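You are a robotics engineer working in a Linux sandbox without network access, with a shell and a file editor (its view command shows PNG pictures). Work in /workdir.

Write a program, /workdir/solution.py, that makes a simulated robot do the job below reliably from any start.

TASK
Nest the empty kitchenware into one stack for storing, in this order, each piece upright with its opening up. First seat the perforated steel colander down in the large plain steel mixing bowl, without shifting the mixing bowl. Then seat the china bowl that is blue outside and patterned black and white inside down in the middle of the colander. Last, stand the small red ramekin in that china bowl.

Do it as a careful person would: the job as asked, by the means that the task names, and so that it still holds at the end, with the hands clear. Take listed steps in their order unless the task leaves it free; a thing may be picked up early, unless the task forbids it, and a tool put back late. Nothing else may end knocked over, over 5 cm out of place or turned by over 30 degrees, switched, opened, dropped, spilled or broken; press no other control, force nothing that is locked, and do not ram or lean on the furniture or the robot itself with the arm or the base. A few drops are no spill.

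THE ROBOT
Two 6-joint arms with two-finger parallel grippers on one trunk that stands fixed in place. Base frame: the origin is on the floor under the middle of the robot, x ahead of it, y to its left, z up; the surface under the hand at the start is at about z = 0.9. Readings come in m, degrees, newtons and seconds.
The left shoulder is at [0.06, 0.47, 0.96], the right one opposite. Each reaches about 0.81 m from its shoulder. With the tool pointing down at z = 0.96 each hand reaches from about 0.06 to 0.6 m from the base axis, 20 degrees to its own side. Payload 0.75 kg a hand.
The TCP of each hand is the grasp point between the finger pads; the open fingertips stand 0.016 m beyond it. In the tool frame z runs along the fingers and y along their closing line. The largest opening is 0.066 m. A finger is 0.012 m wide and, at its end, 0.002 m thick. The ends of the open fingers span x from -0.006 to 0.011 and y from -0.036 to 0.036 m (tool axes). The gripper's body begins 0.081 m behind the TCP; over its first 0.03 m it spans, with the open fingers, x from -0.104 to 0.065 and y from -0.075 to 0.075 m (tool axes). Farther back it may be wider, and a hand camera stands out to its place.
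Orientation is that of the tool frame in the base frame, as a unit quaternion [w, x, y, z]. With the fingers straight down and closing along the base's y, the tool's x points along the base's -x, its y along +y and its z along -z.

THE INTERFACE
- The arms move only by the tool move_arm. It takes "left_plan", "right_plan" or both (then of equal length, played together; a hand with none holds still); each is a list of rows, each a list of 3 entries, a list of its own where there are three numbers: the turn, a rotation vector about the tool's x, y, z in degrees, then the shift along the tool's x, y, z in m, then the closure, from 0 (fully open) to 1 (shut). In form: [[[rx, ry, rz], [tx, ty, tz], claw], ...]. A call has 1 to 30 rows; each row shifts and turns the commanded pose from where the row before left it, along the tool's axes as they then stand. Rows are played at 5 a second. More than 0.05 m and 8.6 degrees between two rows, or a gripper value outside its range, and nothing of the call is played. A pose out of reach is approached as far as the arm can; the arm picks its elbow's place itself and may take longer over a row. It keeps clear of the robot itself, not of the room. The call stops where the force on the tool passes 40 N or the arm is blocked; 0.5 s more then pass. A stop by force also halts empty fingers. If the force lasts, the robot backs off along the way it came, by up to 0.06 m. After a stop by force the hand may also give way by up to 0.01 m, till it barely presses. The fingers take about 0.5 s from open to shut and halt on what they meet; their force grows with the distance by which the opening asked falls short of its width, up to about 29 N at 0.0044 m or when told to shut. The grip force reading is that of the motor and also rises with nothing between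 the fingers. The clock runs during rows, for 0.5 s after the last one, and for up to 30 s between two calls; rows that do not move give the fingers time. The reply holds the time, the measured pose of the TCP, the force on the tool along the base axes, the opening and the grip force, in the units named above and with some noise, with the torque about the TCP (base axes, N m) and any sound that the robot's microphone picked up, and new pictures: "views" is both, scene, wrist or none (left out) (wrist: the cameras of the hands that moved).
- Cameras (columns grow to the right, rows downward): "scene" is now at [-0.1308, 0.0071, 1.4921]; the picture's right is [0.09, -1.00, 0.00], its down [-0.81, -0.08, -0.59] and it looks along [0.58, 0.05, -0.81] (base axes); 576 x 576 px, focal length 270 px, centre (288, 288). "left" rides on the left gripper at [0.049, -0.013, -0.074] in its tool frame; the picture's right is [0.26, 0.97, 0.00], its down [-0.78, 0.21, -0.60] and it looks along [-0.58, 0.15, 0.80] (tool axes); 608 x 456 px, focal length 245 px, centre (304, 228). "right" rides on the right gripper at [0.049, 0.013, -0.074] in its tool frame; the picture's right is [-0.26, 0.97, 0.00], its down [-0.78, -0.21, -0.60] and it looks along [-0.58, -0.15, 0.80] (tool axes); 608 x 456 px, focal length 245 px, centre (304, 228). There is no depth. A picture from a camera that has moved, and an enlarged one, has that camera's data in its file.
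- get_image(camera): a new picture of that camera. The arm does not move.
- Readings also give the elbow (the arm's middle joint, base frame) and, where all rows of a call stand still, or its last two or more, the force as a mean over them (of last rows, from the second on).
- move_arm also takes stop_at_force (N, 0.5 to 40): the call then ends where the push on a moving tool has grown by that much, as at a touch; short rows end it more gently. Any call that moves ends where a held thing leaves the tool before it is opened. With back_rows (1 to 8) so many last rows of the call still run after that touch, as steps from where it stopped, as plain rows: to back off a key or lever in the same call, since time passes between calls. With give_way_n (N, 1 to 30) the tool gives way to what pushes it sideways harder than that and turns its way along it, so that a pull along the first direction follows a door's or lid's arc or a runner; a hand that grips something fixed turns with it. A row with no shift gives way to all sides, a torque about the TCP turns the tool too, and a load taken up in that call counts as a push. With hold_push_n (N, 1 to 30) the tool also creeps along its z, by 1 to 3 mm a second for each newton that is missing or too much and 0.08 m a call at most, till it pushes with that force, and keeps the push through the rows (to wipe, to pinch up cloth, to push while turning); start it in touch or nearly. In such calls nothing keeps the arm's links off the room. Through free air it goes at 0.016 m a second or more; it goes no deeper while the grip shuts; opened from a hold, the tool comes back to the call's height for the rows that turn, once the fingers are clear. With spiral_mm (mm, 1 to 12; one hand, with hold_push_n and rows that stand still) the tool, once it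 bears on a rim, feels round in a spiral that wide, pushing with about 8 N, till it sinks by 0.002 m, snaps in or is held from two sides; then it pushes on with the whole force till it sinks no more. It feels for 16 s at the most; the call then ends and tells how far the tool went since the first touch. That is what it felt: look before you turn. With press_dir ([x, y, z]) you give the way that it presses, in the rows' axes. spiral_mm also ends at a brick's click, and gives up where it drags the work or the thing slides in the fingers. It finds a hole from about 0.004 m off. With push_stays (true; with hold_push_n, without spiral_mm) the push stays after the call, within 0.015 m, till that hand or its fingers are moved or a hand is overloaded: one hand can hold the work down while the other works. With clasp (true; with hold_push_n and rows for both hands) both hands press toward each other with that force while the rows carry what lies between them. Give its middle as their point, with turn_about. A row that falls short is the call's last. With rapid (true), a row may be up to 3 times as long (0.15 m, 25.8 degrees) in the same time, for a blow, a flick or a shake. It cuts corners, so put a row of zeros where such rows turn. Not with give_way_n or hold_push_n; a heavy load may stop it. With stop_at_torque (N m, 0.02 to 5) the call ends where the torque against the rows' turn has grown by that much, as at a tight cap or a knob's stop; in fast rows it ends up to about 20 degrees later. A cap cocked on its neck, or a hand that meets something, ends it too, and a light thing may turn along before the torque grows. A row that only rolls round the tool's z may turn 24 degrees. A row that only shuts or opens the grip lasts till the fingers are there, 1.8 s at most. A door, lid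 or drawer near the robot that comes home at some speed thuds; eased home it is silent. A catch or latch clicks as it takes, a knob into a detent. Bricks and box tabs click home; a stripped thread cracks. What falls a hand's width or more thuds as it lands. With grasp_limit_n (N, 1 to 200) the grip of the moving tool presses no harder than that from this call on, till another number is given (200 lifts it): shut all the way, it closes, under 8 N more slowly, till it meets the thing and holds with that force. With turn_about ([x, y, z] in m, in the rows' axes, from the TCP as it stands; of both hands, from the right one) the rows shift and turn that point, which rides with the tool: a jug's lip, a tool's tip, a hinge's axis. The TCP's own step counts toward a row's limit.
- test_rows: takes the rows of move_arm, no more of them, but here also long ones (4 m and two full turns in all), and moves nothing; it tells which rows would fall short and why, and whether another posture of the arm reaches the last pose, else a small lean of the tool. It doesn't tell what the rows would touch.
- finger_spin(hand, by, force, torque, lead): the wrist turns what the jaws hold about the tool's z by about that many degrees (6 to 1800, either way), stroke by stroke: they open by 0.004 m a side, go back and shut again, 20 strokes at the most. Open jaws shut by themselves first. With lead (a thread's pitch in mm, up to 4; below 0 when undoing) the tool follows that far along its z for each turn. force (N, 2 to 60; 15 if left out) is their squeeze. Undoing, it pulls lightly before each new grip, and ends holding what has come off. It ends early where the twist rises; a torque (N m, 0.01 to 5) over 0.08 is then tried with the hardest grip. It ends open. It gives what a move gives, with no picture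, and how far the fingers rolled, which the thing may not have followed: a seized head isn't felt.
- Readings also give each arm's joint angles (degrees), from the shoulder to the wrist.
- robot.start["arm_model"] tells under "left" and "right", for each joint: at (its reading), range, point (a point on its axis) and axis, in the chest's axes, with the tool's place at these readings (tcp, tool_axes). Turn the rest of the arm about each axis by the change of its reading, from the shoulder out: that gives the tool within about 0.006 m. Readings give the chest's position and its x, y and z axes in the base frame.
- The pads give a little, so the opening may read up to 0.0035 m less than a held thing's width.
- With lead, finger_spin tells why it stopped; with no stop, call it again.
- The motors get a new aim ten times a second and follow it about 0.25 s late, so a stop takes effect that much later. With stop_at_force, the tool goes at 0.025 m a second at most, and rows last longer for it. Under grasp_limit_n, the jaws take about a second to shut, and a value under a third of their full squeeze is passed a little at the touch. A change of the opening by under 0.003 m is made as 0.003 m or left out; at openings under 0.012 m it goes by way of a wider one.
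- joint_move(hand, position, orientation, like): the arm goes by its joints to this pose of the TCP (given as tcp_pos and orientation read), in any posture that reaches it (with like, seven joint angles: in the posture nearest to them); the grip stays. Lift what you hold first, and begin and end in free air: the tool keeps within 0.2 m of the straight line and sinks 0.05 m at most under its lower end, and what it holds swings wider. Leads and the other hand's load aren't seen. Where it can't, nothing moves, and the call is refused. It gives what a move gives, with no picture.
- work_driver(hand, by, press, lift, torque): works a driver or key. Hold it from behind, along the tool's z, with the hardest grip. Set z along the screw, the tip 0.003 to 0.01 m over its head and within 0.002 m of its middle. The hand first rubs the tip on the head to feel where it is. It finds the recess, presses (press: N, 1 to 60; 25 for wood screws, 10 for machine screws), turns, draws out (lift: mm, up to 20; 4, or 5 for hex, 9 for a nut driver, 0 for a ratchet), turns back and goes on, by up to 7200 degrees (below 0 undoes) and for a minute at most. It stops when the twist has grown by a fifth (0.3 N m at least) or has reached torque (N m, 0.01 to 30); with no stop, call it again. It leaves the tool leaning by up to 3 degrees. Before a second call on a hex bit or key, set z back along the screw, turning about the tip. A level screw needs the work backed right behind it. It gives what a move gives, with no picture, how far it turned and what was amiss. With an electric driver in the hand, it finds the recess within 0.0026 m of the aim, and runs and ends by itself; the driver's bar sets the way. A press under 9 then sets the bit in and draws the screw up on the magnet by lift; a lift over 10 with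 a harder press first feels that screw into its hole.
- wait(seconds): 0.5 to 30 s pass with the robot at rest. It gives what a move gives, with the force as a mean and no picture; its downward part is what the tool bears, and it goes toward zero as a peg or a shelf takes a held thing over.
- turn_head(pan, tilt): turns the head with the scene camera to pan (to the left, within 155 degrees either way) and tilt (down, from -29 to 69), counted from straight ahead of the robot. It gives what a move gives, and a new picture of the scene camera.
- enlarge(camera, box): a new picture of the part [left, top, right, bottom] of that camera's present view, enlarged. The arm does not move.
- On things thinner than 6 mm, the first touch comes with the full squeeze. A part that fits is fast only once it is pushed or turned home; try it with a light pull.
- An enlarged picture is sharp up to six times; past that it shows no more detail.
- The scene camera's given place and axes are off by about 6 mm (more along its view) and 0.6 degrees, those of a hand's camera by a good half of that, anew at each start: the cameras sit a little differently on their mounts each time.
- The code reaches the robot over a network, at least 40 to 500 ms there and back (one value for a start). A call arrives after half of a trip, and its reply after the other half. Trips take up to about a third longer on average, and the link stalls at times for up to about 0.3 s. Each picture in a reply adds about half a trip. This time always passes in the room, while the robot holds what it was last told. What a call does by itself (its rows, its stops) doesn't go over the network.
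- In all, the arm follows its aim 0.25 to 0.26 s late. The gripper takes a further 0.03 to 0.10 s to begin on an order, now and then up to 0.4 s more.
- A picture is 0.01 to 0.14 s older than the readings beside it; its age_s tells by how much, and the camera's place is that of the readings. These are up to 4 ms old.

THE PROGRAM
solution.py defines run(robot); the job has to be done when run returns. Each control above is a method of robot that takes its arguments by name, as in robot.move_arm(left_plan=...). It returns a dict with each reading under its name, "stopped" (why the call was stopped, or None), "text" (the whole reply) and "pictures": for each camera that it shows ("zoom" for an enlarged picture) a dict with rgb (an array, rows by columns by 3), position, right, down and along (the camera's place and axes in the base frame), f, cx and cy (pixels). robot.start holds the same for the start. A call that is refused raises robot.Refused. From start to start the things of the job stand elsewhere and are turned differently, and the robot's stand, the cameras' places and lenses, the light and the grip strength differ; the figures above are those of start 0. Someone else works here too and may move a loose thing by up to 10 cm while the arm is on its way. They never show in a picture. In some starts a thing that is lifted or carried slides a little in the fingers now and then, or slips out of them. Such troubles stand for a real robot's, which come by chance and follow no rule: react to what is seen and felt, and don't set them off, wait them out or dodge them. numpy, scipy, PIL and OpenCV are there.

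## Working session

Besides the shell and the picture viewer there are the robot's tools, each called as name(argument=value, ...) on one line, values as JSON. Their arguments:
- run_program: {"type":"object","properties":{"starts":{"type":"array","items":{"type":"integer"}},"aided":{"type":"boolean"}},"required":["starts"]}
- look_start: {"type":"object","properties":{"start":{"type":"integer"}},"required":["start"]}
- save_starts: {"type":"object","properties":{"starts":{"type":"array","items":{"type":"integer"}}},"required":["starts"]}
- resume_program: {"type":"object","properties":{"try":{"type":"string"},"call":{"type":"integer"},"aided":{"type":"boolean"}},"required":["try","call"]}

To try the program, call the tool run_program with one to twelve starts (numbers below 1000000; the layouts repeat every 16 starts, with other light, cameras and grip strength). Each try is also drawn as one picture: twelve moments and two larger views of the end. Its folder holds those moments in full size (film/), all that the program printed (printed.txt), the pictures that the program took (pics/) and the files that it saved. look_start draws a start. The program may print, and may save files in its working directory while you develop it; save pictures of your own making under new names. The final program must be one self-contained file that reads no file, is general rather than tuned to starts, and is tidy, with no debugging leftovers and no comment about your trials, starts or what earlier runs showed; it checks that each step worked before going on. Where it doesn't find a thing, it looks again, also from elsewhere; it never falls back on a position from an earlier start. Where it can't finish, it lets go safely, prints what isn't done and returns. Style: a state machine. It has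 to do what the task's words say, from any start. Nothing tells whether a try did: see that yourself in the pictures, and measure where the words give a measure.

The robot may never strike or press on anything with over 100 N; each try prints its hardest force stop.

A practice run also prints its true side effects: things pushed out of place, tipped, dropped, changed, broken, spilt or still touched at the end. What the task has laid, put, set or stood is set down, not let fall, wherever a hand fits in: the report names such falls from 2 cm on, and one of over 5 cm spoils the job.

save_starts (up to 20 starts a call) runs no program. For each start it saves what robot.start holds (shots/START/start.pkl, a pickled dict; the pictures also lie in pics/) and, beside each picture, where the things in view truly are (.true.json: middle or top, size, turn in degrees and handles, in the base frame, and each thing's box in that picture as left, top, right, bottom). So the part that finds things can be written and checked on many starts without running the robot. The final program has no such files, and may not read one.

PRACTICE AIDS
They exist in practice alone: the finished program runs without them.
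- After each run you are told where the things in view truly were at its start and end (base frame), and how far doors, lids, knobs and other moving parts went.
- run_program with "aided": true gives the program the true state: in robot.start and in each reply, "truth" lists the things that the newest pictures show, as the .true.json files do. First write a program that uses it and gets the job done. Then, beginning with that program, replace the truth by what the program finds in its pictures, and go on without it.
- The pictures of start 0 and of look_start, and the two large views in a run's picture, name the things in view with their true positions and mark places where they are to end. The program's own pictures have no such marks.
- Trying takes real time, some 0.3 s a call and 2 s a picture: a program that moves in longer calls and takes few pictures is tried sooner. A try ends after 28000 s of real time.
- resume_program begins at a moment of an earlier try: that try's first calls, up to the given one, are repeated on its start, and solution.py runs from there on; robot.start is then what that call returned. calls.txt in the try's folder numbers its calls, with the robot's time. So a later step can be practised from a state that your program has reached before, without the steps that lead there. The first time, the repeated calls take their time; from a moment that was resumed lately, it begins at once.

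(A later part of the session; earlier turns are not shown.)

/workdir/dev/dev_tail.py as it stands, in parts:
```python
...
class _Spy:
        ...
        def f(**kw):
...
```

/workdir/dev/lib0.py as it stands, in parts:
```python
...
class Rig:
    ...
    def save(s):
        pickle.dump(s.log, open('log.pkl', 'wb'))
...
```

run_program(starts=[200,201,202,203,204,205,206,207,208,209,210,211], aided=true)

```text
start 200: the program ran to its end; ended at 245 s after 260 calls; force stops 0; side effects: colander tipped; picture: runs/022_start200/film.png
truly, at the start (base frame, m): colander middle [0.41, 0.23, 0.962], turned -90.0 degrees; steel mixing bowl middle [0.4, -0.05, 0.962], turned -90.0 degrees; serving bowl middle [0.39, -0.369, 0.937], turned 27.0 degrees; ramekin middle [0.644, -0.27, 0.923], turned 148.0 degrees; hot plate knob middle [0.57, 0.437, 0.942], turned to -90.0 degrees (shut -90.0, open 90.0); tea towel middle [0.365, 0.761, 0.903], its own corners [[0.265, 0.634, 0.901], [0.271, 0.634, 0.903], [0.27, 0.642, 0.904], [0.267, 0.645, 0.907]], 26% lying open; left table drawer middle [0.449, 0.54, 0.765], slid to 0.0 (shut 0.0, open 0.34); saucepan middle [0.664, 0.548, 1.032], turned 142.0 degrees; blender pulse button middle [0.603, -0.08, 0.949], slid to -0.0 (shut 0.0, open 0.003); blender lid middle [0.695, -0.049, 1.248], turned 89.0 degrees; clear filler cap middle [0.695, -0.048, 1.245], turned 89.0 degrees
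truly, at the end (base frame, m): colander middle [0.433, 0.378, 0.985], turned -119.0 degrees; steel mixing bowl middle [0.4, -0.05, 0.962], turned -90.0 degrees; serving bowl middle [0.39, -0.369, 0.937], turned 27.0 degrees; ramekin middle [0.644, -0.27, 0.923], turned 148.0 degrees; pork rind middle [0.555, -0.525, 0.946], turned -72.0 degrees; pork rind middle [0.581, -0.526, 0.957], turned -104.0 degrees; pork rind middle [0.581, -0.535, 0.939], turned -68.0 degrees; pork rind middle [0.586, -0.48, 0.934], turned -150.0 degrees; pork rind middle [0.608, -0.467, 0.948], turned -142.0 degrees; pork rind middle [0.604, -0.491, 0.945], turned -147.0 degrees; pork rind middle [0.587, -0.567, 0.931], turned -36.0 degrees; pork rind middle [0.604, -0.514, 0.933], turned -166.0 degrees; pork rind middle [0.6, -0.579, 0.95], turned -49.0 degrees; pork rind middle [0.621, -0.543, 0.958], turned 22.0 degrees; tea towel middle [0.365, 0.761, 0.903], its own corners [[0.265, 0.634, 0.901], [0.271, 0.634, 0.903], [0.27, 0.642, 0.904], [0.267, 0.645, 0.907]], 26% lying open; pork rind middle [0.614, -0.558, 0.941], turned -25.0 degrees
truly, parts that move: hot plate knob turns from -90 (shut) to 90 (open) degrees: -90 at the start, -90 to -90 on the way, -90 at the end; left table drawer slides from 0 (shut) to 340 (open) mm: 0 at the start, 0 to 0 on the way, 0 at the end; blender pulse button slides from 0 (shut) to 3 (open) mm: -0 at the start, -0 to -0 on the way, -0 at the end; blender speed dial turns from -60 (shut) to 60 (open) degrees: -60 at the start, -60 to -60 on the way, -60 at the end
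colander: a move ended early: stopped in row 13 (left hand): the held thing left the tool; the commanded pose is now the measured one
colander: the colander is not to be seen
colander: the colander is not to be seen
colander: no hand reaches it
colander: no hand reaches it
colander: the colander is not to be seen
colander: the colander is not to be seen
colander: the colander is not to be seen
Not done: nesting the colander, the china bowl, the ramekin.

start 201: the program ran to its end; ended at 167 s after 114 calls; force stops 0; side effects: none; picture: runs/022_start201/film.png
truly, at the start (base frame, m): colander middle [0.41, 0.28, 0.962], turned -90.0 degrees; steel mixing bowl middle [0.4, 0.0, 0.962], turned -90.0 degrees; serving bowl middle [0.331, -0.352, 0.937], turned -52.0 degrees; ramekin middle [0.652, -0.199, 0.923], turned 77.0 degrees; hot plate knob middle [0.57, 0.487, 0.942], turned to -90.0 degrees (shut -90.0, open 90.0); tea towel middle [0.365, 0.811, 0.903], its own corners [[0.265, 0.684, 0.901], [0.271, 0.684, 0.903], [0.27, 0.692, 0.904], [0.267, 0.695, 0.907]], 26% lying open; left table drawer middle [0.449, 0.59, 0.765], slid to 0.0 (shut 0.0, open 0.34); saucepan middle [0.664, 0.598, 1.032], turned 142.0 degrees; blender lid middle [0.695, 0.001, 1.248], turned 89.0 degrees; clear filler cap middle [0.695, 0.002, 1.245], turned 89.0 degrees
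truly, at the end (base frame, m): colander middle [0.401, 0.0, 0.974], turned -84.0 degrees; steel mixing bowl middle [0.401, 0.0, 0.962], turned -90.0 degrees; serving bowl middle [0.4, -0.005, 0.971], turned -102.0 degrees; ramekin middle [0.399, -0.005, 0.963], turned 121.0 degrees; pork rind middle [0.555, -0.475, 0.946], turned -73.0 degrees; pork rind middle [0.581, -0.476, 0.957], turned -104.0 degrees; hot plate knob middle [0.57, 0.487, 0.942], turned to -90.0 degrees (shut -90.0, open 90.0); pork rind middle [0.581, -0.485, 0.939], turned -68.0 degrees; pork rind middle [0.587, -0.517, 0.931], turned -36.0 degrees; pork rind middle [0.6, -0.529, 0.95], turned -49.0 degrees; pork rind middle [0.604, -0.442, 0.945], turned -147.0 degrees; pork rind middle [0.621, -0.493, 0.958], turned 22.0 degrees; pork rind middle [0.613, -0.508, 0.941], turned -25.0 degrees; pork rind middle [0.619, -0.48, 0.941], turned 174.0 degrees; large glass bowl middle [0.615, -0.475, 0.938], turned -90.0 degrees; pork rind middle [0.634, -0.528, 0.949], turned -23.0 degrees
truly, parts that move: hot plate knob turns from -90 (shut) to 90 (open) degrees: -90 at the start, -90 to -90 on the way, -90 at the end; left table drawer slides from 0 (shut) to 340 (open) mm: 0 at the start, 0 to 0 on the way, 0 at the end; blender speed dial turns from -60 (shut) to 60 (open) degrees: -60 at the start, -60 to -60 on the way, -60 at the end; blender pulse button slides from 0 (shut) to 3 (open) mm: -0 at the start, -0 to -0 on the way, -0 at the end; middle table drawer slides from 0 (shut) to 340 (open) mm: 0 at the start, 0 to 0 on the way, 0 at the end; right table drawer slides from 0 (shut) to 340 (open) mm: 0 at the start, 0 to 0 on the way, 0 at the end
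All pieces are nested.

start 202: the program ran to its end; ended at 294 s after 177 calls; force stops 0; side effects: none; picture: runs/022_start202/film.png
truly, at the start (base frame, m): colander middle [0.41, 0.23, 0.962], turned -90.0 degrees; steel mixing bowl middle [0.378, -0.082, 0.962], turned 1.0 degrees; serving bowl middle [0.326, -0.382, 0.937], turned 96.0 degrees; ramekin middle [0.643, -0.227, 0.923], turned 154.0 degrees; hot plate knob middle [0.57, 0.437, 0.942], turned to -90.0 degrees (shut -90.0, open 90.0); tea towel middle [0.365, 0.761, 0.903], its own corners [[0.265, 0.634, 0.901], [0.271, 0.634, 0.903], [0.27, 0.642, 0.904], [0.267, 0.645, 0.907]], 26% lying open; blender pulse button middle [0.603, -0.08, 0.949], slid to -0.0 (shut 0.0, open 0.003); left table drawer middle [0.449, 0.54, 0.765], slid to 0.0 (shut 0.0, open 0.34); blender lid middle [0.695, -0.049, 1.248], turned 89.0 degrees; clear filler cap middle [0.695, -0.048, 1.245], turned 89.0 degrees; blender jar middle [0.695, -0.061, 1.138], turned 89.0 degrees; blender speed dial middle [0.599, -0.034, 0.948], turned to -60.0 degrees (shut -60.0, open 60.0); saucepan middle [0.664, 0.548, 1.032], turned 142.0 degrees
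truly, at the end (base frame, m): colander middle [0.378, -0.082, 0.974], turned -93.0 degrees; steel mixing bowl middle [0.378, -0.082, 0.962], turned 1.0 degrees; serving bowl middle [0.381, -0.08, 0.971], turned 47.0 degrees; ramekin middle [0.38, -0.08, 0.962], turned -131.0 degrees; pork rind middle [0.555, -0.525, 0.946], turned -73.0 degrees; pork rind middle [0.581, -0.526, 0.957], turned -104.0 degrees; hot plate knob middle [0.57, 0.437, 0.942], turned to -90.0 degrees (shut -90.0, open 90.0); pork rind middle [0.581, -0.535, 0.939], turned -68.0 degrees; pork rind middle [0.586, -0.48, 0.934], turned -150.0 degrees; pork rind middle [0.608, -0.467, 0.948], turned -142.0 degrees; pork rind middle [0.604, -0.492, 0.945], turned -147.0 degrees; pork rind middle [0.587, -0.567, 0.931], turned -36.0 degrees; pork rind middle [0.6, -0.579, 0.95], turned -49.0 degrees; pork rind middle [0.604, -0.515, 0.933], turned -166.0 degrees; pork rind middle [0.621, -0.543, 0.958], turned 22.0 degrees; pork rind middle [0.613, -0.558, 0.941], turned -25.0 degrees
truly, parts that move: hot plate knob turns from -90 (shut) to 90 (open) degrees: -90 at the start, -90 to -90 on the way, -90 at the end; blender pulse button slides from 0 (shut) to 3 (open) mm: -0 at the start, -0 to -0 on the way, -0 at the end; left table drawer slides from 0 (shut) to 340 (open) mm: 0 at the start, 0 to 0 on the way, 0 at the end; blender speed dial turns from -60 (shut) to 60 (open) degrees: -60 at the start, -60 to -60 on the way, -60 at the end; middle table drawer slides from 0 (shut) to 340 (open) mm: 0 at the start, 0 to 0 on the way, 0 at the end; right table drawer slides from 0 (shut) to 340 (open) mm: 0 at the start, 0 to 0 on the way, 0 at the end
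ramekin: a move ended early: stopped in row 19 (right hand): the held thing left the tool; the commanded pose is now the measured one
ramekin: a move ended early: stopped in row 9 (right hand): the held thing left the tool; the commanded pose is now the measured one
ramekin: a move ended early: stopped in row 11 (right hand): the held thing left the tool; the commanded pose is now the measured one
All pieces are nested.

start 203: the program ran to its end; ended at 204 s after 136 calls; force stops 0; side effects: none; picture: runs/022_start203/film.png
truly, at the start (base frame, m): colander middle [0.41, 0.28, 0.962], turned -90.0 degrees; steel mixing bowl middle [0.4, 0.0, 0.962], turned -90.0 degrees; serving bowl middle [0.362, -0.327, 0.937], turned 75.0 degrees; ramekin middle [0.614, -0.273, 0.923], turned -94.0 degrees; hot plate knob middle [0.57, 0.487, 0.942], turned to -90.0 degrees (shut -90.0, open 90.0); tea towel middle [0.365, 0.811, 0.903], its own corners [[0.265, 0.684, 0.901], [0.271, 0.684, 0.903], [0.27, 0.692, 0.904], [0.267, 0.695, 0.907]], 26% lying open; left table drawer middle [0.449, 0.59, 0.765], slid to 0.0 (shut 0.0, open 0.34); saucepan middle [0.664, 0.598, 1.032], turned 142.0 degrees
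truly, at the end (base frame, m): colander middle [0.4, -0.001, 0.974], turned -80.0 degrees; steel mixing bowl middle [0.399, -0.001, 0.962], turned -89.0 degrees; serving bowl middle [0.404, 0.004, 0.971], turned 41.0 degrees; ramekin middle [0.403, 0.003, 0.962], turned -28.0 degrees; pork rind middle [0.555, -0.475, 0.946], turned -72.0 degrees; pork rind middle [0.581, -0.476, 0.957], turned -104.0 degrees; hot plate knob middle [0.57, 0.487, 0.942], turned to -90.0 degrees (shut -90.0, open 90.0); pork rind middle [0.581, -0.485, 0.939], turned -68.0 degrees; pork rind middle [0.587, -0.517, 0.931], turned -36.0 degrees; pork rind middle [0.6, -0.529, 0.95], turned -49.0 degrees; pork rind middle [0.604, -0.441, 0.945], turned -147.0 degrees; pork rind middle [0.608, -0.417, 0.948], turned -142.0 degrees; pork rind middle [0.604, -0.464, 0.933], turned -166.0 degrees; pork rind middle [0.621, -0.493, 0.958], turned 22.0 degrees; pork rind middle [0.614, -0.508, 0.941], turned -25.0 degrees; pork rind middle [0.619, -0.48, 0.941], turned 174.0 degrees
truly, parts that move: hot plate knob turns from -90 (shut) to 90 (open) degrees: -90 at the start, -90 to -90 on the way, -90 at the end; left table drawer slides from 0 (shut) to 340 (open) mm: 0 at the start, 0 to 0 on the way, 0 at the end; blender speed dial turns from -60 (shut) to 60 (open) degrees: -60 at the start, -60 to -60 on the way, -60 at the end; blender pulse button slides from 0 (shut) to 3 (open) mm: -0 at the start, -0 to -0 on the way, -0 at the end; middle table drawer slides from 0 (shut) to 340 (open) mm: 0 at the start, 0 to 0 on the way, 0 at the end; right table drawer slides from 0 (shut) to 340 (open) mm: 0 at the start, 0 to 0 on the way, 0 at the end
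ramekin: it is not in the fingers
All pieces are nested.

start 204: the program ran to its end; ended at 201 s after 145 calls; force stops 0; side effects: none; picture: runs/022_start204/film.png
truly, at the start (base frame, m): colander middle [0.46, 0.28, 0.962], turned -90.0 degrees; steel mixing bowl middle [0.45, 0.0, 0.962], turned -90.0 degrees; serving bowl middle [0.448, -0.295, 0.937], turned -179.0 degrees; ramekin middle [0.696, -0.283, 0.923], turned 78.0 degrees; pork rind middle [0.605, -0.475, 0.946], turned -72.0 degrees; hot plate knob middle [0.62, 0.487, 0.942], turned to -90.0 degrees (shut -90.0, open 90.0); pork rind middle [0.631, -0.476, 0.957], turned -104.0 degrees; pork rind middle [0.631, -0.485, 0.939], turned -68.0 degrees; pork rind middle [0.636, -0.43, 0.934], turned -150.0 degrees; pork rind middle [0.637, -0.517, 0.931], turned -36.0 degrees; pork rind middle [0.65, -0.529, 0.95], turned -49.0 degrees; pork rind middle [0.654, -0.441, 0.945], turned -147.0 degrees; pork rind middle [0.658, -0.417, 0.948], turned -142.0 degrees; pork rind middle [0.654, -0.464, 0.933], turned -166.0 degrees; pork rind middle [0.671, -0.493, 0.958], turned 22.0 degrees; pork rind middle [0.664, -0.508, 0.941], turned -25.0 degrees
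truly, at the end (base frame, m): colander middle [0.45, -0.002, 0.974], turned -76.0 degrees; steel mixing bowl middle [0.45, -0.002, 0.962], turned -87.0 degrees; serving bowl middle [0.446, -0.001, 0.971], turned 138.0 degrees; ramekin middle [0.446, 0.0, 0.963], turned 115.0 degrees; pork rind middle [0.631, -0.476, 0.957], turned -104.0 degrees; hot plate knob middle [0.62, 0.487, 0.942], turned to -90.0 degrees (shut -90.0, open 90.0); pork rind middle [0.631, -0.485, 0.939], turned -68.0 degrees; pork rind middle [0.637, -0.517, 0.931], turned -36.0 degrees; pork rind middle [0.65, -0.529, 0.95], turned -49.0 degrees; pork rind middle [0.654, -0.441, 0.945], turned -147.0 degrees; pork rind middle [0.658, -0.417, 0.948], turned -142.0 degrees; pork rind middle [0.671, -0.493, 0.958], turned 22.0 degrees; pork rind middle [0.664, -0.508, 0.941], turned -25.0 degrees; pork rind middle [0.669, -0.48, 0.941], turned 174.0 degrees; large glass bowl middle [0.665, -0.475, 0.938], turned -90.0 degrees; tea towel middle [0.415, 0.811, 0.903], its own corners [[0.315, 0.684, 0.901], [0.321, 0.684, 0.903], [0.32, 0.692, 0.904], [0.317, 0.695, 0.907]], 26% lying open
truly, parts that move: hot plate knob turns from -90 (shut) to 90 (open) degrees: -90 at the start, -90 to -90 on the way, -90 at the end; left table drawer slides from 0 (shut) to 340 (open) mm: 0 at the start, 0 to 0 on the way, 0 at the end; blender speed dial turns from -60 (shut) to 60 (open) degrees: -60 at the start, -60 to -60 on the way, -60 at the end; blender pulse button slides from 0 (shut) to 3 (open) mm: -0 at the start, -0 to -0 on the way, -0 at the end; middle table drawer slides from 0 (shut) to 340 (open) mm: 0 at the start, 0 to 0 on the way, 0 at the end
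china bowl: it is not where it was
ramekin: a move ended early: stopped in row 9 (right hand): the held thing left the tool; the commanded pose is now the measured one
All pieces are nested.

start 205: the program ran to its end; ended at 285 s after 168 calls; force stops 2, the hardest at 43 N; side effects: none; picture: runs/022_start205/film.png
truly, at the start (base frame, m): colander middle [0.41, 0.28, 0.962], turned -90.0 degrees; steel mixing bowl middle [0.4, 0.0, 0.962], turned -90.0 degrees; serving bowl middle [0.379, -0.328, 0.937], turned 103.0 degrees; ramekin middle [0.568, -0.256, 0.923], turned -26.0 degrees; pork rind middle [0.555, -0.475, 0.946], turned -72.0 degrees; pork rind middle [0.581, -0.476, 0.957], turned -104.0 degrees; hot plate knob middle [0.57, 0.487, 0.942], turned to -90.0 degrees (shut -90.0, open 90.0); pork rind middle [0.567, -0.46, 0.932], turned -95.0 degrees; pork rind middle [0.581, -0.485, 0.939], turned -68.0 degrees; pork rind middle [0.586, -0.43, 0.934], turned -150.0 degrees; pork rind middle [0.587, -0.517, 0.931], turned -36.0 degrees; pork rind middle [0.6, -0.529, 0.95], turned -49.0 degrees; pork rind middle [0.604, -0.441, 0.945], turned -147.0 degrees; pork rind middle [0.608, -0.417, 0.948], turned -142.0 degrees; pork rind middle [0.604, -0.464, 0.933], turned -166.0 degrees; pork rind middle [0.621, -0.493, 0.958], turned 22.0 degrees
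truly, at the end (base frame, m): colander middle [0.401, -0.001, 0.974], turned -80.0 degrees; steel mixing bowl middle [0.4, -0.001, 0.962], turned -90.0 degrees; serving bowl middle [0.405, 0.003, 0.971], turned -78.0 degrees; ramekin middle [0.404, 0.003, 0.962], turned 3.0 degrees; pork rind middle [0.555, -0.475, 0.946], turned -72.0 degrees; pork rind middle [0.581, -0.476, 0.957], turned -104.0 degrees; pork rind middle [0.581, -0.485, 0.939], turned -68.0 degrees; hot plate knob middle [0.57, 0.487, 0.942], turned to -90.0 degrees (shut -90.0, open 90.0); pork rind middle [0.586, -0.43, 0.934], turned -150.0 degrees; pork rind middle [0.587, -0.517, 0.931], turned -36.0 degrees; pork rind middle [0.6, -0.529, 0.95], turned -49.0 degrees; pork rind middle [0.604, -0.441, 0.945], turned -147.0 degrees; pork rind middle [0.608, -0.417, 0.948], turned -142.0 degrees; pork rind middle [0.604, -0.464, 0.933], turned -166.0 degrees; pork rind middle [0.621, -0.493, 0.958], turned 22.0 degrees; pork rind middle [0.614, -0.508, 0.941], turned -25.0 degrees
truly, parts that move: hot plate knob turns from -90 (shut) to 90 (open) degrees: -90 at the start, -90 to -90 on the way, -90 at the end; left table drawer slides from 0 (shut) to 340 (open) mm: 0 at the start, 0 to 0 on the way, 0 at the end; blender speed dial turns from -60 (shut) to 60 (open) degrees: -60 at the start, -60 to -60 on the way, -60 at the end; blender pulse button slides from 0 (shut) to 3 (open) mm: -0 at the start, -0 to -0 on the way, -0 at the end; middle table drawer slides from 0 (shut) to 340 (open) mm: 0 at the start, 0 to 0 on the way, 0 at the end; right table drawer slides from 0 (shut) to 340 (open) mm: 0 at the start, 0 to 0 on the way, 0 at the end
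china bowl: it is not where it was
china bowl: it hangs askew in the fingers
china bowl: a move ended early: stopped in row 17 (right hand): the force on the tool passed its limit at 40 N (the readings are from after the stop); the commanded pose is now the measured one
china bowl: a move ended early: stopped in row 6 (right hand): the force on the tool passed its limit at 43 N (the readings are from after the stop); the commanded pose is now the measured one
china bowl: a move ended early: stopped in row 4 (right hand): the held thing left the tool; the commanded pose is now the measured one
china bowl: a move ended early: stopped in row 11 (right hand): the held thing left the tool; the commanded pose is now the measured one
All pieces are nested.

start 206: the program ran to its end; ended at 196 s after 116 calls; force stops 0; side effects: ramekin was let fall 3 cm into its place; picture: runs/022_start206/film.png
truly, at the start (base frame, m): colander middle [0.51, 0.28, 0.962], turned -90.0 degrees; steel mixing bowl middle [0.5, 0.0, 0.962], turned -90.0 degrees; serving bowl middle [0.444, -0.284, 0.937], turned 2.0 degrees; ramekin middle [0.647, -0.232, 0.923], turned -31.0 degrees; hot plate knob middle [0.67, 0.487, 0.942], turned to -90.0 degrees (shut -90.0, open 90.0); pork rind middle [0.681, -0.476, 0.957], turned -104.0 degrees; pork rind middle [0.681, -0.485, 0.939], turned -68.0 degrees
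truly, at the end (base frame, m): colander middle [0.501, -0.001, 0.974], turned -69.0 degrees; steel mixing bowl middle [0.501, -0.001, 0.962], turned -90.0 degrees; serving bowl middle [0.505, -0.001, 0.971], turned -73.0 degrees; ramekin middle [0.506, -0.001, 0.962], turned 31.0 degrees; hot plate knob middle [0.67, 0.487, 0.942], turned to -90.0 degrees (shut -90.0, open 90.0); pork rind middle [0.681, -0.476, 0.957], turned -104.0 degrees; pork rind middle [0.681, -0.485, 0.939], turned -68.0 degrees
truly, parts that move: hot plate knob turns from -90 (shut) to 90 (open) degrees: -90 at the start, -90 to -90 on the way, -90 at the end; left table drawer slides from 0 (shut) to 340 (open) mm: 0 at the start, 0 to 0 on the way, 0 at the end; blender speed dial turns from -60 (shut) to 60 (open) degrees: -60 at the start, -60 to -60 on the way, -60 at the end; blender pulse button slides from 0 (shut) to 3 (open) mm: -0 at the start, -0 to -0 on the way, -0 at the end; middle table drawer slides from 0 (shut) to 340 (open) mm: 0 at the start, 0 to 0 on the way, 0 at the end; right table drawer slides from 0 (shut) to 340 (open) mm: 0 at the start, 0 to 0 on the way, 0 at the end
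All pieces are nested.

start 207: the program ran to its end; ended at 202 s after 133 calls; force stops 0; side effects: none; picture: runs/022_start207/film.png
truly, at the start (base frame, m): colander middle [0.41, 0.23, 0.962], turned -90.0 degrees; steel mixing bowl middle [0.4, -0.05, 0.962], turned -90.0 degrees; serving bowl middle [0.298, -0.351, 0.937], turned -89.0 degrees; ramekin middle [0.528, -0.313, 0.923], turned 131.0 degrees; hot plate knob middle [0.57, 0.437, 0.942], turned to -90.0 degrees (shut -90.0, open 90.0); tea towel middle [0.365, 0.761, 0.903], its own corners [[0.265, 0.634, 0.901], [0.271, 0.634, 0.903], [0.27, 0.642, 0.904], [0.267, 0.645, 0.907]], 26% lying open; left table drawer middle [0.449, 0.54, 0.765], slid to 0.0 (shut 0.0, open 0.34); saucepan middle [0.664, 0.548, 1.032], turned 142.0 degrees; pork rind middle [0.608, -0.467, 0.948], turned -142.0 degrees; pork rind middle [0.581, -0.526, 0.957], turned -104.0 degrees
truly, at the end (base frame, m): colander middle [0.399, -0.051, 0.974], turned -86.0 degrees; steel mixing bowl middle [0.399, -0.051, 0.962], turned -88.0 degrees; serving bowl middle [0.404, -0.05, 0.971], turned -173.0 degrees; ramekin middle [0.403, -0.051, 0.962], turned 168.0 degrees; pork rind middle [0.555, -0.525, 0.946], turned -73.0 degrees; pork rind middle [0.581, -0.526, 0.957], turned -104.0 degrees; hot plate knob middle [0.57, 0.437, 0.942], turned to -90.0 degrees (shut -90.0, open 90.0); pork rind middle [0.581, -0.535, 0.939], turned -68.0 degrees; pork rind middle [0.586, -0.48, 0.934], turned -150.0 degrees; pork rind middle [0.604, -0.492, 0.945], turned -147.0 degrees; pork rind middle [0.608, -0.467, 0.948], turned -142.0 degrees; pork rind middle [0.587, -0.567, 0.931], turned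 -36.0 degrees; pork rind middle [0.6, -0.579, 0.95], turned -49.0 degrees; pork rind middle [0.604, -0.515, 0.933], turned -166.0 degrees; pork rind middle [0.621, -0.543, 0.958], turned 22.0 degrees; pork rind middle [0.613, -0.558, 0.941], turned -25.0 degrees
truly, parts that move: hot plate knob turns from -90 (shut) to 90 (open) degrees: -90 at the start, -90 to -90 on the way, -90 at the end; left table drawer slides from 0 (shut) to 340 (open) mm: 0 at the start, 0 to 0 on the way, 0 at the end; blender speed dial turns from -60 (shut) to 60 (open) degrees: -60 at the start, -60 to -60 on the way, -60 at the end; blender pulse button slides from 0 (shut) to 3 (open) mm: -0 at the start, -0 to -0 on the way, -0 at the end; middle table drawer slides from 0 (shut) to 340 (open) mm: 0 at the start, 0 to 0 on the way, 0 at the end; right table drawer slides from 0 (shut) to 340 (open) mm: 0 at the start, 0 to 0 on the way, 0 at the end
china bowl: it is not where it was
All pieces are nested.

start 208: the program ran to its end; ended at 194 s after 136 calls; force stops 0; side effects: none; picture: runs/022_start208/film.png
truly, at the start (base frame, m): colander middle [0.41, 0.33, 0.962], turned -90.0 degrees; steel mixing bowl middle [0.4, 0.05, 0.962], turned -90.0 degrees; serving bowl middle [0.4, -0.253, 0.937], turned 10.0 degrees; ramekin middle [0.607, -0.244, 0.923], turned -14.0 degrees; pork rind middle [0.555, -0.425, 0.946], turned -72.0 degrees; pork rind middle [0.581, -0.426, 0.957], turned -104.0 degrees; hot plate knob middle [0.57, 0.537, 0.942], turned to -90.0 degrees (shut -90.0, open 90.0); pork rind middle [0.567, -0.41, 0.932], turned -95.0 degrees; pork rind middle [0.581, -0.435, 0.939], turned -68.0 degrees; pork rind middle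 [0.6, -0.479, 0.95], turned -49.0 degrees; pork rind middle [0.587, -0.467, 0.931], turned -36.0 degrees; pork rind middle [0.586, -0.38, 0.934], turned -150.0 degrees; pork rind middle [0.621, -0.443, 0.958], turned 22.0 degrees; pork rind middle [0.604, -0.391, 0.945], turned -147.0 degrees; pork rind middle [0.614, -0.458, 0.941], turned -25.0 degrees; pork rind middle [0.604, -0.414, 0.933], turned -166.0 degrees
truly, at the end (base frame, m): colander middle [0.4, 0.051, 0.974], turned -80.0 degrees; steel mixing bowl middle [0.4, 0.051, 0.962], turned -89.0 degrees; serving bowl middle [0.405, 0.055, 0.971], turned -40.0 degrees; ramekin middle [0.404, 0.054, 0.963], turned -4.0 degrees; pork rind middle [0.581, -0.426, 0.957], turned -104.0 degrees; hot plate knob middle [0.57, 0.537, 0.942], turned to -90.0 degrees (shut -90.0, open 90.0); pork rind middle [0.6, -0.479, 0.95], turned -49.0 degrees; pork rind middle [0.587, -0.467, 0.931], turned -36.0 degrees; pork rind middle [0.621, -0.443, 0.958], turned 22.0 degrees; pork rind middle [0.604, -0.391, 0.945], turned -147.0 degrees; pork rind middle [0.614, -0.458, 0.941], turned -25.0 degrees; pork rind middle [0.608, -0.367, 0.948], turned -142.0 degrees; pork rind middle [0.619, -0.43, 0.941], turned 174.0 degrees; large glass bowl middle [0.615, -0.425, 0.938], turned -90.0 degrees; pork rind middle [0.634, -0.478, 0.949], turned -23.0 degrees; pork rind middle [0.638, -0.404, 0.944], turned 141.0 degrees
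truly, parts that move: hot plate knob turns from -90 (shut) to 90 (open) degrees: -90 at the start, -90 to -90 on the way, -90 at the end; left table drawer slides from 0 (shut) to 340 (open) mm: 0 at the start, 0 to 0 on the way, 0 at the end; blender speed dial turns from -60 (shut) to 60 (open) degrees: -60 at the start, -60 to -60 on the way, -60 at the end; blender pulse button slides from 0 (shut) to 3 (open) mm: -0 at the start, -0 to -0 on the way, -0 at the end; middle table drawer slides from 0 (shut) to 340 (open) mm: 0 at the start, 0 to 0 on the way, 0 at the end; right table drawer slides from 0 (shut) to 340 (open) mm: 0 at the start, 0 to 0 on the way, 0 at the end
ramekin: a move ended early: stopped in row 7 (right hand): the held thing left the tool; the commanded pose is now the measured one
All pieces are nested.

start 209: the program ran to its end; ended at 170 s after 126 calls; force stops 0; side effects: none; picture: runs/022_start209/film.png
truly, at the start (base frame, m): colander middle [0.41, 0.23, 0.962], turned -90.0 degrees; steel mixing bowl middle [0.33, -0.093, 0.962], turned -89.0 degrees; serving bowl middle [0.335, -0.44, 0.937], turned 129.0 degrees; ramekin middle [0.558, -0.306, 0.923], turned -91.0 degrees; hot plate knob middle [0.57, 0.437, 0.942], turned to -90.0 degrees (shut -90.0, open 90.0); tea towel middle [0.365, 0.761, 0.903], its own corners [[0.265, 0.634, 0.901], [0.271, 0.634, 0.903], [0.27, 0.642, 0.904], [0.267, 0.645, 0.907]], 26% lying open; left table drawer middle [0.449, 0.54, 0.765], slid to 0.0 (shut 0.0, open 0.34); saucepan middle [0.664, 0.548, 1.032], turned 142.0 degrees
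truly, at the end (base frame, m): colander middle [0.332, -0.095, 0.974], turned -92.0 degrees; steel mixing bowl middle [0.331, -0.095, 0.962], turned -89.0 degrees; serving bowl middle [0.335, -0.092, 0.971], turned 105.0 degrees; ramekin middle [0.334, -0.093, 0.963], turned -26.0 degrees; pork rind middle [0.555, -0.525, 0.946], turned -73.0 degrees; pork rind middle [0.581, -0.526, 0.957], turned -104.0 degrees; hot plate knob middle [0.57, 0.437, 0.942], turned to -90.0 degrees (shut -90.0, open 90.0); pork rind middle [0.581, -0.535, 0.939], turned -68.0 degrees; pork rind middle [0.586, -0.48, 0.934], turned -150.0 degrees; pork rind middle [0.604, -0.492, 0.945], turned -147.0 degrees; pork rind middle [0.608, -0.467, 0.948], turned -142.0 degrees; pork rind middle [0.587, -0.567, 0.931], turned -36.0 degrees; pork rind middle [0.6, -0.579, 0.95], turned -49.0 degrees; pork rind middle [0.604, -0.515, 0.933], turned -166.0 degrees; pork rind middle [0.621, -0.543, 0.958], turned 22.0 degrees; pork rind middle [0.613, -0.558, 0.941], turned -25.0 degrees
truly, parts that move: hot plate knob turns from -90 (shut) to 90 (open) degrees: -90 at the start, -90 to -90 on the way, -90 at the end; left table drawer slides from 0 (shut) to 340 (open) mm: 0 at the start, 0 to 0 on the way, 0 at the end; blender speed dial turns from -60 (shut) to 60 (open) degrees: -60 at the start, -60 to -60 on the way, -60 at the end; blender pulse button slides from 0 (shut) to 3 (open) mm: -0 at the start, -0 to -0 on the way, -0 at the end; middle table drawer slides from 0 (shut) to 340 (open) mm: 0 at the start, 0 to 0 on the way, 0 at the end; right table drawer slides from 0 (shut) to 340 (open) mm: 0 at the start, 0 to 0 on the way, 0 at the end
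All pieces are nested.

start 210: the program ran to its end; ended at 184 s after 134 calls; force stops 0; side effects: none; picture: runs/022_start210/film.png
truly, at the start (base frame, m): colander middle [0.46, 0.33, 0.962], turned -90.0 degrees; steel mixing bowl middle [0.45, 0.05, 0.962], turned -90.0 degrees; serving bowl middle [0.371, -0.272, 0.937], turned -124.0 degrees; ramekin middle [0.709, -0.175, 0.923], turned -62.0 degrees; pork rind middle [0.605, -0.425, 0.946], turned -72.0 degrees; pork rind middle [0.631, -0.426, 0.957], turned -104.0 degrees; hot plate knob middle [0.62, 0.537, 0.942], turned to -90.0 degrees (shut -90.0, open 90.0); pork rind middle [0.631, -0.435, 0.939], turned -68.0 degrees; pork rind middle [0.637, -0.467, 0.931], turned -36.0 degrees; pork rind middle [0.65, -0.479, 0.95], turned -49.0 degrees; pork rind middle [0.636, -0.38, 0.934], turned -150.0 degrees; pork rind middle [0.654, -0.391, 0.945], turned -147.0 degrees; pork rind middle [0.671, -0.443, 0.958], turned 22.0 degrees; pork rind middle [0.664, -0.458, 0.941], turned -25.0 degrees; pork rind middle [0.654, -0.414, 0.933], turned -166.0 degrees; pork rind middle [0.658, -0.367, 0.948], turned -142.0 degrees
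truly, at the end (base frame, m): colander middle [0.451, 0.047, 0.974], turned -80.0 degrees; steel mixing bowl middle [0.451, 0.048, 0.962], turned -90.0 degrees; serving bowl middle [0.447, 0.045, 0.971], turned 160.0 degrees; ramekin middle [0.447, 0.045, 0.962], turned -35.0 degrees; pork rind middle [0.631, -0.426, 0.957], turned -104.0 degrees; hot plate knob middle [0.62, 0.537, 0.942], turned to -90.0 degrees (shut -90.0, open 90.0); pork rind middle [0.637, -0.467, 0.931], turned -36.0 degrees; pork rind middle [0.65, -0.479, 0.95], turned -49.0 degrees; pork rind middle [0.654, -0.391, 0.945], turned -147.0 degrees; pork rind middle [0.671, -0.443, 0.958], turned 22.0 degrees; pork rind middle [0.664, -0.458, 0.941], turned -25.0 degrees; pork rind middle [0.658, -0.367, 0.948], turned -142.0 degrees; pork rind middle [0.669, -0.43, 0.941], turned 174.0 degrees; large glass bowl middle [0.665, -0.425, 0.938], turned -90.0 degrees; pork rind middle [0.684, -0.478, 0.949], turned -23.0 degrees; pork rind middle [0.688, -0.404, 0.944], turned 141.0 degrees
truly, parts that move: hot plate knob turns from -90 (shut) to 90 (open) degrees: -90 at the start, -90 to -90 on the way, -90 at the end; left table drawer slides from 0 (shut) to 340 (open) mm: 0 at the start, 0 to 0 on the way, 0 at the end; blender speed dial turns from -60 (shut) to 60 (open) degrees: -60 at the start, -60 to -60 on the way, -60 at the end; blender pulse button slides from 0 (shut) to 3 (open) mm: -0 at the start, -0 to -0 on the way, -0 at the end; middle table drawer slides from 0 (shut) to 340 (open) mm: 0 at the start, 0 to 0 on the way, 0 at the end; right table drawer slides from 0 (shut) to 340 (open) mm: 0 at the start, 0 to 0 on the way, 0 at the end
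china bowl: it is not where it was
All pieces are nested.

start 211: the program ran to its end; ended at 239 s after 139 calls; force stops 0; side effects: none; picture: runs/022_start211/film.png
truly, at the start (base frame, m): colander middle [0.41, 0.23, 0.962], turned -90.0 degrees; steel mixing bowl middle [0.39, -0.089, 0.962], turned -88.0 degrees; serving bowl middle [0.337, -0.354, 0.937], turned 8.0 degrees; ramekin middle [0.607, -0.339, 0.923], turned -39.0 degrees; hot plate knob middle [0.57, 0.437, 0.942], turned to -90.0 degrees (shut -90.0, open 90.0); tea towel middle [0.365, 0.761, 0.903], its own corners [[0.265, 0.634, 0.901], [0.271, 0.634, 0.903], [0.27, 0.642, 0.904], [0.267, 0.645, 0.907]], 26% lying open; left table drawer middle [0.449, 0.54, 0.765], slid to 0.0 (shut 0.0, open 0.34); saucepan middle [0.664, 0.548, 1.032], turned 142.0 degrees; pork rind middle [0.608, -0.467, 0.948], turned -142.0 degrees; pork rind middle [0.581, -0.526, 0.957], turned -104.0 degrees
truly, at the end (base frame, m): colander middle [0.391, -0.09, 0.974], turned -80.0 degrees; steel mixing bowl middle [0.391, -0.09, 0.962], turned -83.0 degrees; serving bowl middle [0.385, -0.093, 0.971], turned -40.0 degrees; ramekin middle [0.385, -0.092, 0.962], turned 14.0 degrees; pork rind middle [0.555, -0.525, 0.946], turned -73.0 degrees; pork rind middle [0.581, -0.526, 0.957], turned -104.0 degrees; hot plate knob middle [0.57, 0.437, 0.942], turned to -90.0 degrees (shut -90.0, open 90.0); pork rind middle [0.581, -0.535, 0.939], turned -68.0 degrees; pork rind middle [0.586, -0.48, 0.934], turned -150.0 degrees; pork rind middle [0.604, -0.492, 0.945], turned -147.0 degrees; pork rind middle [0.608, -0.467, 0.948], turned -142.0 degrees; pork rind middle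 [0.587, -0.567, 0.931], turned -36.0 degrees; pork rind middle [0.6, -0.579, 0.95], turned -49.0 degrees; pork rind middle [0.604, -0.515, 0.933], turned -166.0 degrees; pork rind middle [0.621, -0.543, 0.958], turned 22.0 degrees; pork rind middle [0.613, -0.558, 0.941], turned -25.0 degrees
truly, parts that move: hot plate knob turns from -90 (shut) to 90 (open) degrees: -90 at the start, -90 to -90 on the way, -90 at the end; left table drawer slides from 0 (shut) to 340 (open) mm: 0 at the start, 0 to 0 on the way, 0 at the end; blender speed dial turns from -60 (shut) to 60 (open) degrees: -60 at the start, -60 to -60 on the way, -60 at the end; blender pulse button slides from 0 (shut) to 3 (open) mm: -0 at the start, -0 to -0 on the way, -0 at the end; middle table drawer slides from 0 (shut) to 340 (open) mm: 0 at the start, 0 to 0 on the way, 0 at the end
china bowl: it is not in the fingers
All pieces are nested.
```

```bash
cd /workdir/runs; sed 's/(the readings.*//; s/; the commanded.*//' 022_start200/dev.txt | cut -c1-160 | sed -n '8,44p'; grep -n 'fit col' 022_start200/dev.txt | grep -v FAIL | cut -c1-160| tail -8; echo; grep -B4 -A16 'hangs askew' 022_start205/dev.txt | sed 's/(the readings.*//; s/; the commanded.*//' | cut -c1-150
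```

```text
      find_handles 90 0.74
      plan_pinch left 120 [r 111 d 26 [14. -0.]] gap 0.046 cost 21.4
      plan_pinch right -127 [r 112 d 23 [38. -0.]] gap 0.046 cost 52.1
== sight_stack colander t=5.7
   #8 fit mix s s=0.75 move=[ 0. -0. -0.] axis=[ 0. -0.] err=[ 5.2 -9.   0.5] true=[400. -50. 962.] tilt 0
   #9 r t=11.7 p=[ 236.  -263.6 1311.4] lag=[-1.  -4.4  0.7] F=24 gap=66.0 over=-16 
   #10 fit mix r s=0.79 move=[19.8  0.9  5.7] axis=[-2.5  1.2] err=[27.7 -9.4  6.2] true=[400. -50. 962.] tilt 0
   #11 fit mix r s=0.83 move=[20.1  1.2  7.1] axis=[-2.2  0.3] err=[27.6 -8.2  7.6] true=[400. -50. 962.] tilt 0
== approach colander t=11.7
   #12 l t=14.7 p=[ 350.2  330.2 1086.1] lag=[-0.3  0.1  2.3] F=8 gap=46.0 over=-138 
== close_in colander t=14.7
   #13 fit col l s=0.65 move=[ 1.2 11.3  3.9] axis=[-5.7 -0.7] err=[11.4  0.5  4.7] true=[410. 230. 962.] tilt 0
   #14 l t=17.1 p=[ 361.3  329.7 1024.6] lag=[1.2 1.4 4.8] F=8 gap=46.0 over=-198 
   #15 l t=18.5 p=[ 360.8  326.1 1014.3] lag=[0.5 0.7 4.6] F=7 gap=46.0 over=-205 
== grasp colander t=18.5
   #16 l t=20.3 p=[ 361.1  326.1 1013.7] lag=[0.8 0.7 4. ] F=4 gap=3.7 over=-205 
== lift colander t=20.3
   #17 l t=23.9 p=[ 365.6  328.8 1169.5] lag=[ -0.9   2.3 -14.3] F=9 gap=0.0 over=-70 stopped in row 13 (left hand): the held thing left the tool
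colander: a move ended early: stopped in row 13 (left hand): the held thing left the tool
== recover colander t=23.9
   #18 l t=25.7 p=[ 365.8  328.7 1169.3] lag=[ 0.2 -0.1 -0.2] F=11 gap=22.0 over=-82 
   #19 l t=27.2 p=[ 361.5  332.4 1185. ] lag=[-2.   0.4 -0. ] F=18 gap=22.0 over=-70 
   #20 l t=28.8 p=[ 360.8  332.4 1186.6] lag=[-2.7  0.4  1.6] F=17 gap=34.0 over=-70 
   #21 l t=31.0 p=[ 302.6  468.4 1157.7] lag=[ 2.7 -1.4 -2.3] F=15 gap=34.0 over=-43 
   #22 r t=33.7 p=[ 297.6 -473.  1162.7] lag=[-2.3 -2.8  2.7] F=8 gap=66.0 over=-43 
== locate colander t=33.7
   #24 fit col s s=0.57 move=[-23.4   6.6  11.6] axis=[-1.5  0.9] err=[ -49.6 -431.3   -1.3] true=[433. 378. 985.] tilt 60
      find_handles 176 0.26
   #26 fit col s s=0.46 move=[13.1  7.4 -9.3] axis=[-1.2 -4.7] err=[  231.4 -1020.5   -31.6] true=[433. 378. 985.] tilt 60
      find_handles 101 0.24
   #27 fit col s s=0.49 move=[ 47.4  39.8 -22.8] axis=[ 0.8 -0.3] err=[433.5 177.1 -45.3] true=[433. 378. 985.] tilt 60
      find_handles 110 0.32
   #28 fit col s s=0.43 FAIL move=[ 0.2  8.7 -0.7] axis=[1.2 7.4] err=[140.9 247.7 -22.7] true=[433. 378. 985.] tilt 60
   #30 fit col s s=0.47 move=[ 6.3  5.8 -5.4] axis=[ 1.  -3.6] err=[  222.2 -1023.3   -27.7] true=[433. 378. 985.] tilt 60
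      find_handles 104 0.28
   #31 fit col s s=0.36 FAIL move=[-21.4 -36.8   3.6] axis=[-0.2 -3.3] err=[  355.8 -1161.1   -18.8] true=[433. 378. 985.] tilt 60
   #33 fit col s s=0.50 move=[ 60.1  48.3 -26.5] axis=[ 0.5 -0.3] err=[446.6 180.6 -49. ] true=[433. 378. 985.] tilt 60
271:   #236 fit col r s=0.54 move=[ 1.1 -4.8  2.2] axis=[-0.2 -4.8] err=[  298.3 -1067.6   -20.1] true=[433. 378. 985.] tilt 60
274:   #239 fit col r s=0.53 move=[ 6.4 13.1 32.7] axis=[1.  8.2] err=[ 272.3 -123.9   10.9] true=[433. 378. 985.] tilt 60
276:   #241 fit col r s=0.59 move=[-27.5  35.4  -1.8] axis=[-1.5 10. ] err=[391.2 -78.4 -23.3] true=[433. 378. 985.] tilt 60
284:   #250 fit col l s=0.48 move=[ 4.4 -6.   7. ] axis=[  2.9 -11.2] err=[ 228.2 -541.8  -14.2] true=[433. 378. 985.] tilt 60
288:   #254 fit col l s=0.57 move=[ -0.1   3.1 -10.4] axis=[-2.1 -1.8] err=[ 139.2 -958.   -32.8] true=[433. 378. 985.] tilt 60
292:   #257 fit col l s=0.53 move=[-12.4 -12.7   4.6] axis=[-1.4 -5.3] err=[  256.1 -1024.8   -17.6] true=[433. 378. 985.] tilt 60
294:   #258 fit col l s=0.57 move=[-21.  -18.   13.4] axis=[ 5.2 -0.1] err=[  235.3 -1110.8    -8.8] true=[433. 378. 985.] tilt 60
296:   #259 fit col l s=0.53 move=[ 1.9 -5.2 17.1] axis=[  5.5 -14.6] err=[  347.9 -1002.2    -3. ] true=[433. 378. 985.] tilt 60

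== grasp china bowl t=103.2
   #66 r t=105.2 p=[ 365.6 -510.8  964.9] lag=[ 1.  -0.6  4.3] F=6 gap=9.0 over=-170 
== lift china bowl t=105.2
   #67 r t=109.2 p=[ 364.  -512.3 1144.5] lag=[-1.6 -0.6 -2.1] F=22 gap=20.7 over=-49 
china bowl: it hangs askew in the fingers
== recover china bowl t=109.2
== put_back china bowl t=109.2
   #68 r t=113.3 p=[ 368.3 -520.6 1054.9] lag=[ 2.7 -8.9 53. ] F=8 gap=6.2 over=-143 stopped in row 17 (right hand): the force on the tool passed its 
china bowl: a move ended early: stopped in row 17 (right hand): the force on the tool passed its limit at 40 N 
== recover china bowl t=113.3
== put_back china bowl t=113.3
   #69 r t=115.2 p=[ 368.3 -521.5 1055.9] lag=[ 2.7 -9.8 54. ] F=6 gap=4.7 over=-143 stopped in row 6 (right hand): the force on the tool passed its l
china bowl: a move ended early: stopped in row 6 (right hand): the force on the tool passed its limit at 43 N 
== recover china bowl t=115.2
== put_back china bowl t=115.2
   #70 r t=117.1 p=[ 365.1 -510.3 1048.2] lag=[-0.5  1.4 46.3] F=2 gap=0.0 over=-143 stopped in row 4 (right hand): the held thing left the tool
china bowl: a move ended early: stopped in row 4 (right hand): the held thing left the tool
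== recover china bowl t=117.1
   #71 r t=119.1 p=[ 365.2 -510.5 1048.3] lag=[ 0.1 -0.2  0.1] F=1 gap=14.0 over=-114 
   #72 r t=121.5 p=[ 362.2 -520.4 1091.2] lag=[-1.7  0.7 -1.5] F=15 gap=14.0 over=-84 
   #73 r t=123.3 p=[ 361.5 -521.2 1143.1] lag=[-2.5  0.1 -0.2] F=17 gap=14.0 over=-50 
```

```bash
cd /workdir/runs; python3 -c "
from PIL import Image
import glob
fs=sorted(glob.glob('022_start200/pics/*_scene.png'))
a=Image.open(fs[-1]).convert('RGB'); 
z=[f for f in sorted(glob.glob('022_start200/pics/*.png')) if int(f.split('/')[-1][:3])>20][:0]
b=Image.open(fs[5]).convert('RGB')
W=Image.new('RGB',(1400,700)); W.paste(b.crop((20,130,320,430)).resize((700,700),Image.BICUBIC),(0,0))
l=sorted(glob.glob('022_start200/pics/*_left.png'))
W.paste(Image.open(l[2]).convert('RGB').resize((700,525)),(700,0)); W.save('/workdir/pics/a.png'); print(fs[5],l[:4])
"
```

```text
022_start200/pics/029_scene.png ['022_start200/pics/000_left.png', '022_start200/pics/014_left.png', '022_start200/pics/055_left.png', '022_start200/pics/061_left.png']
```

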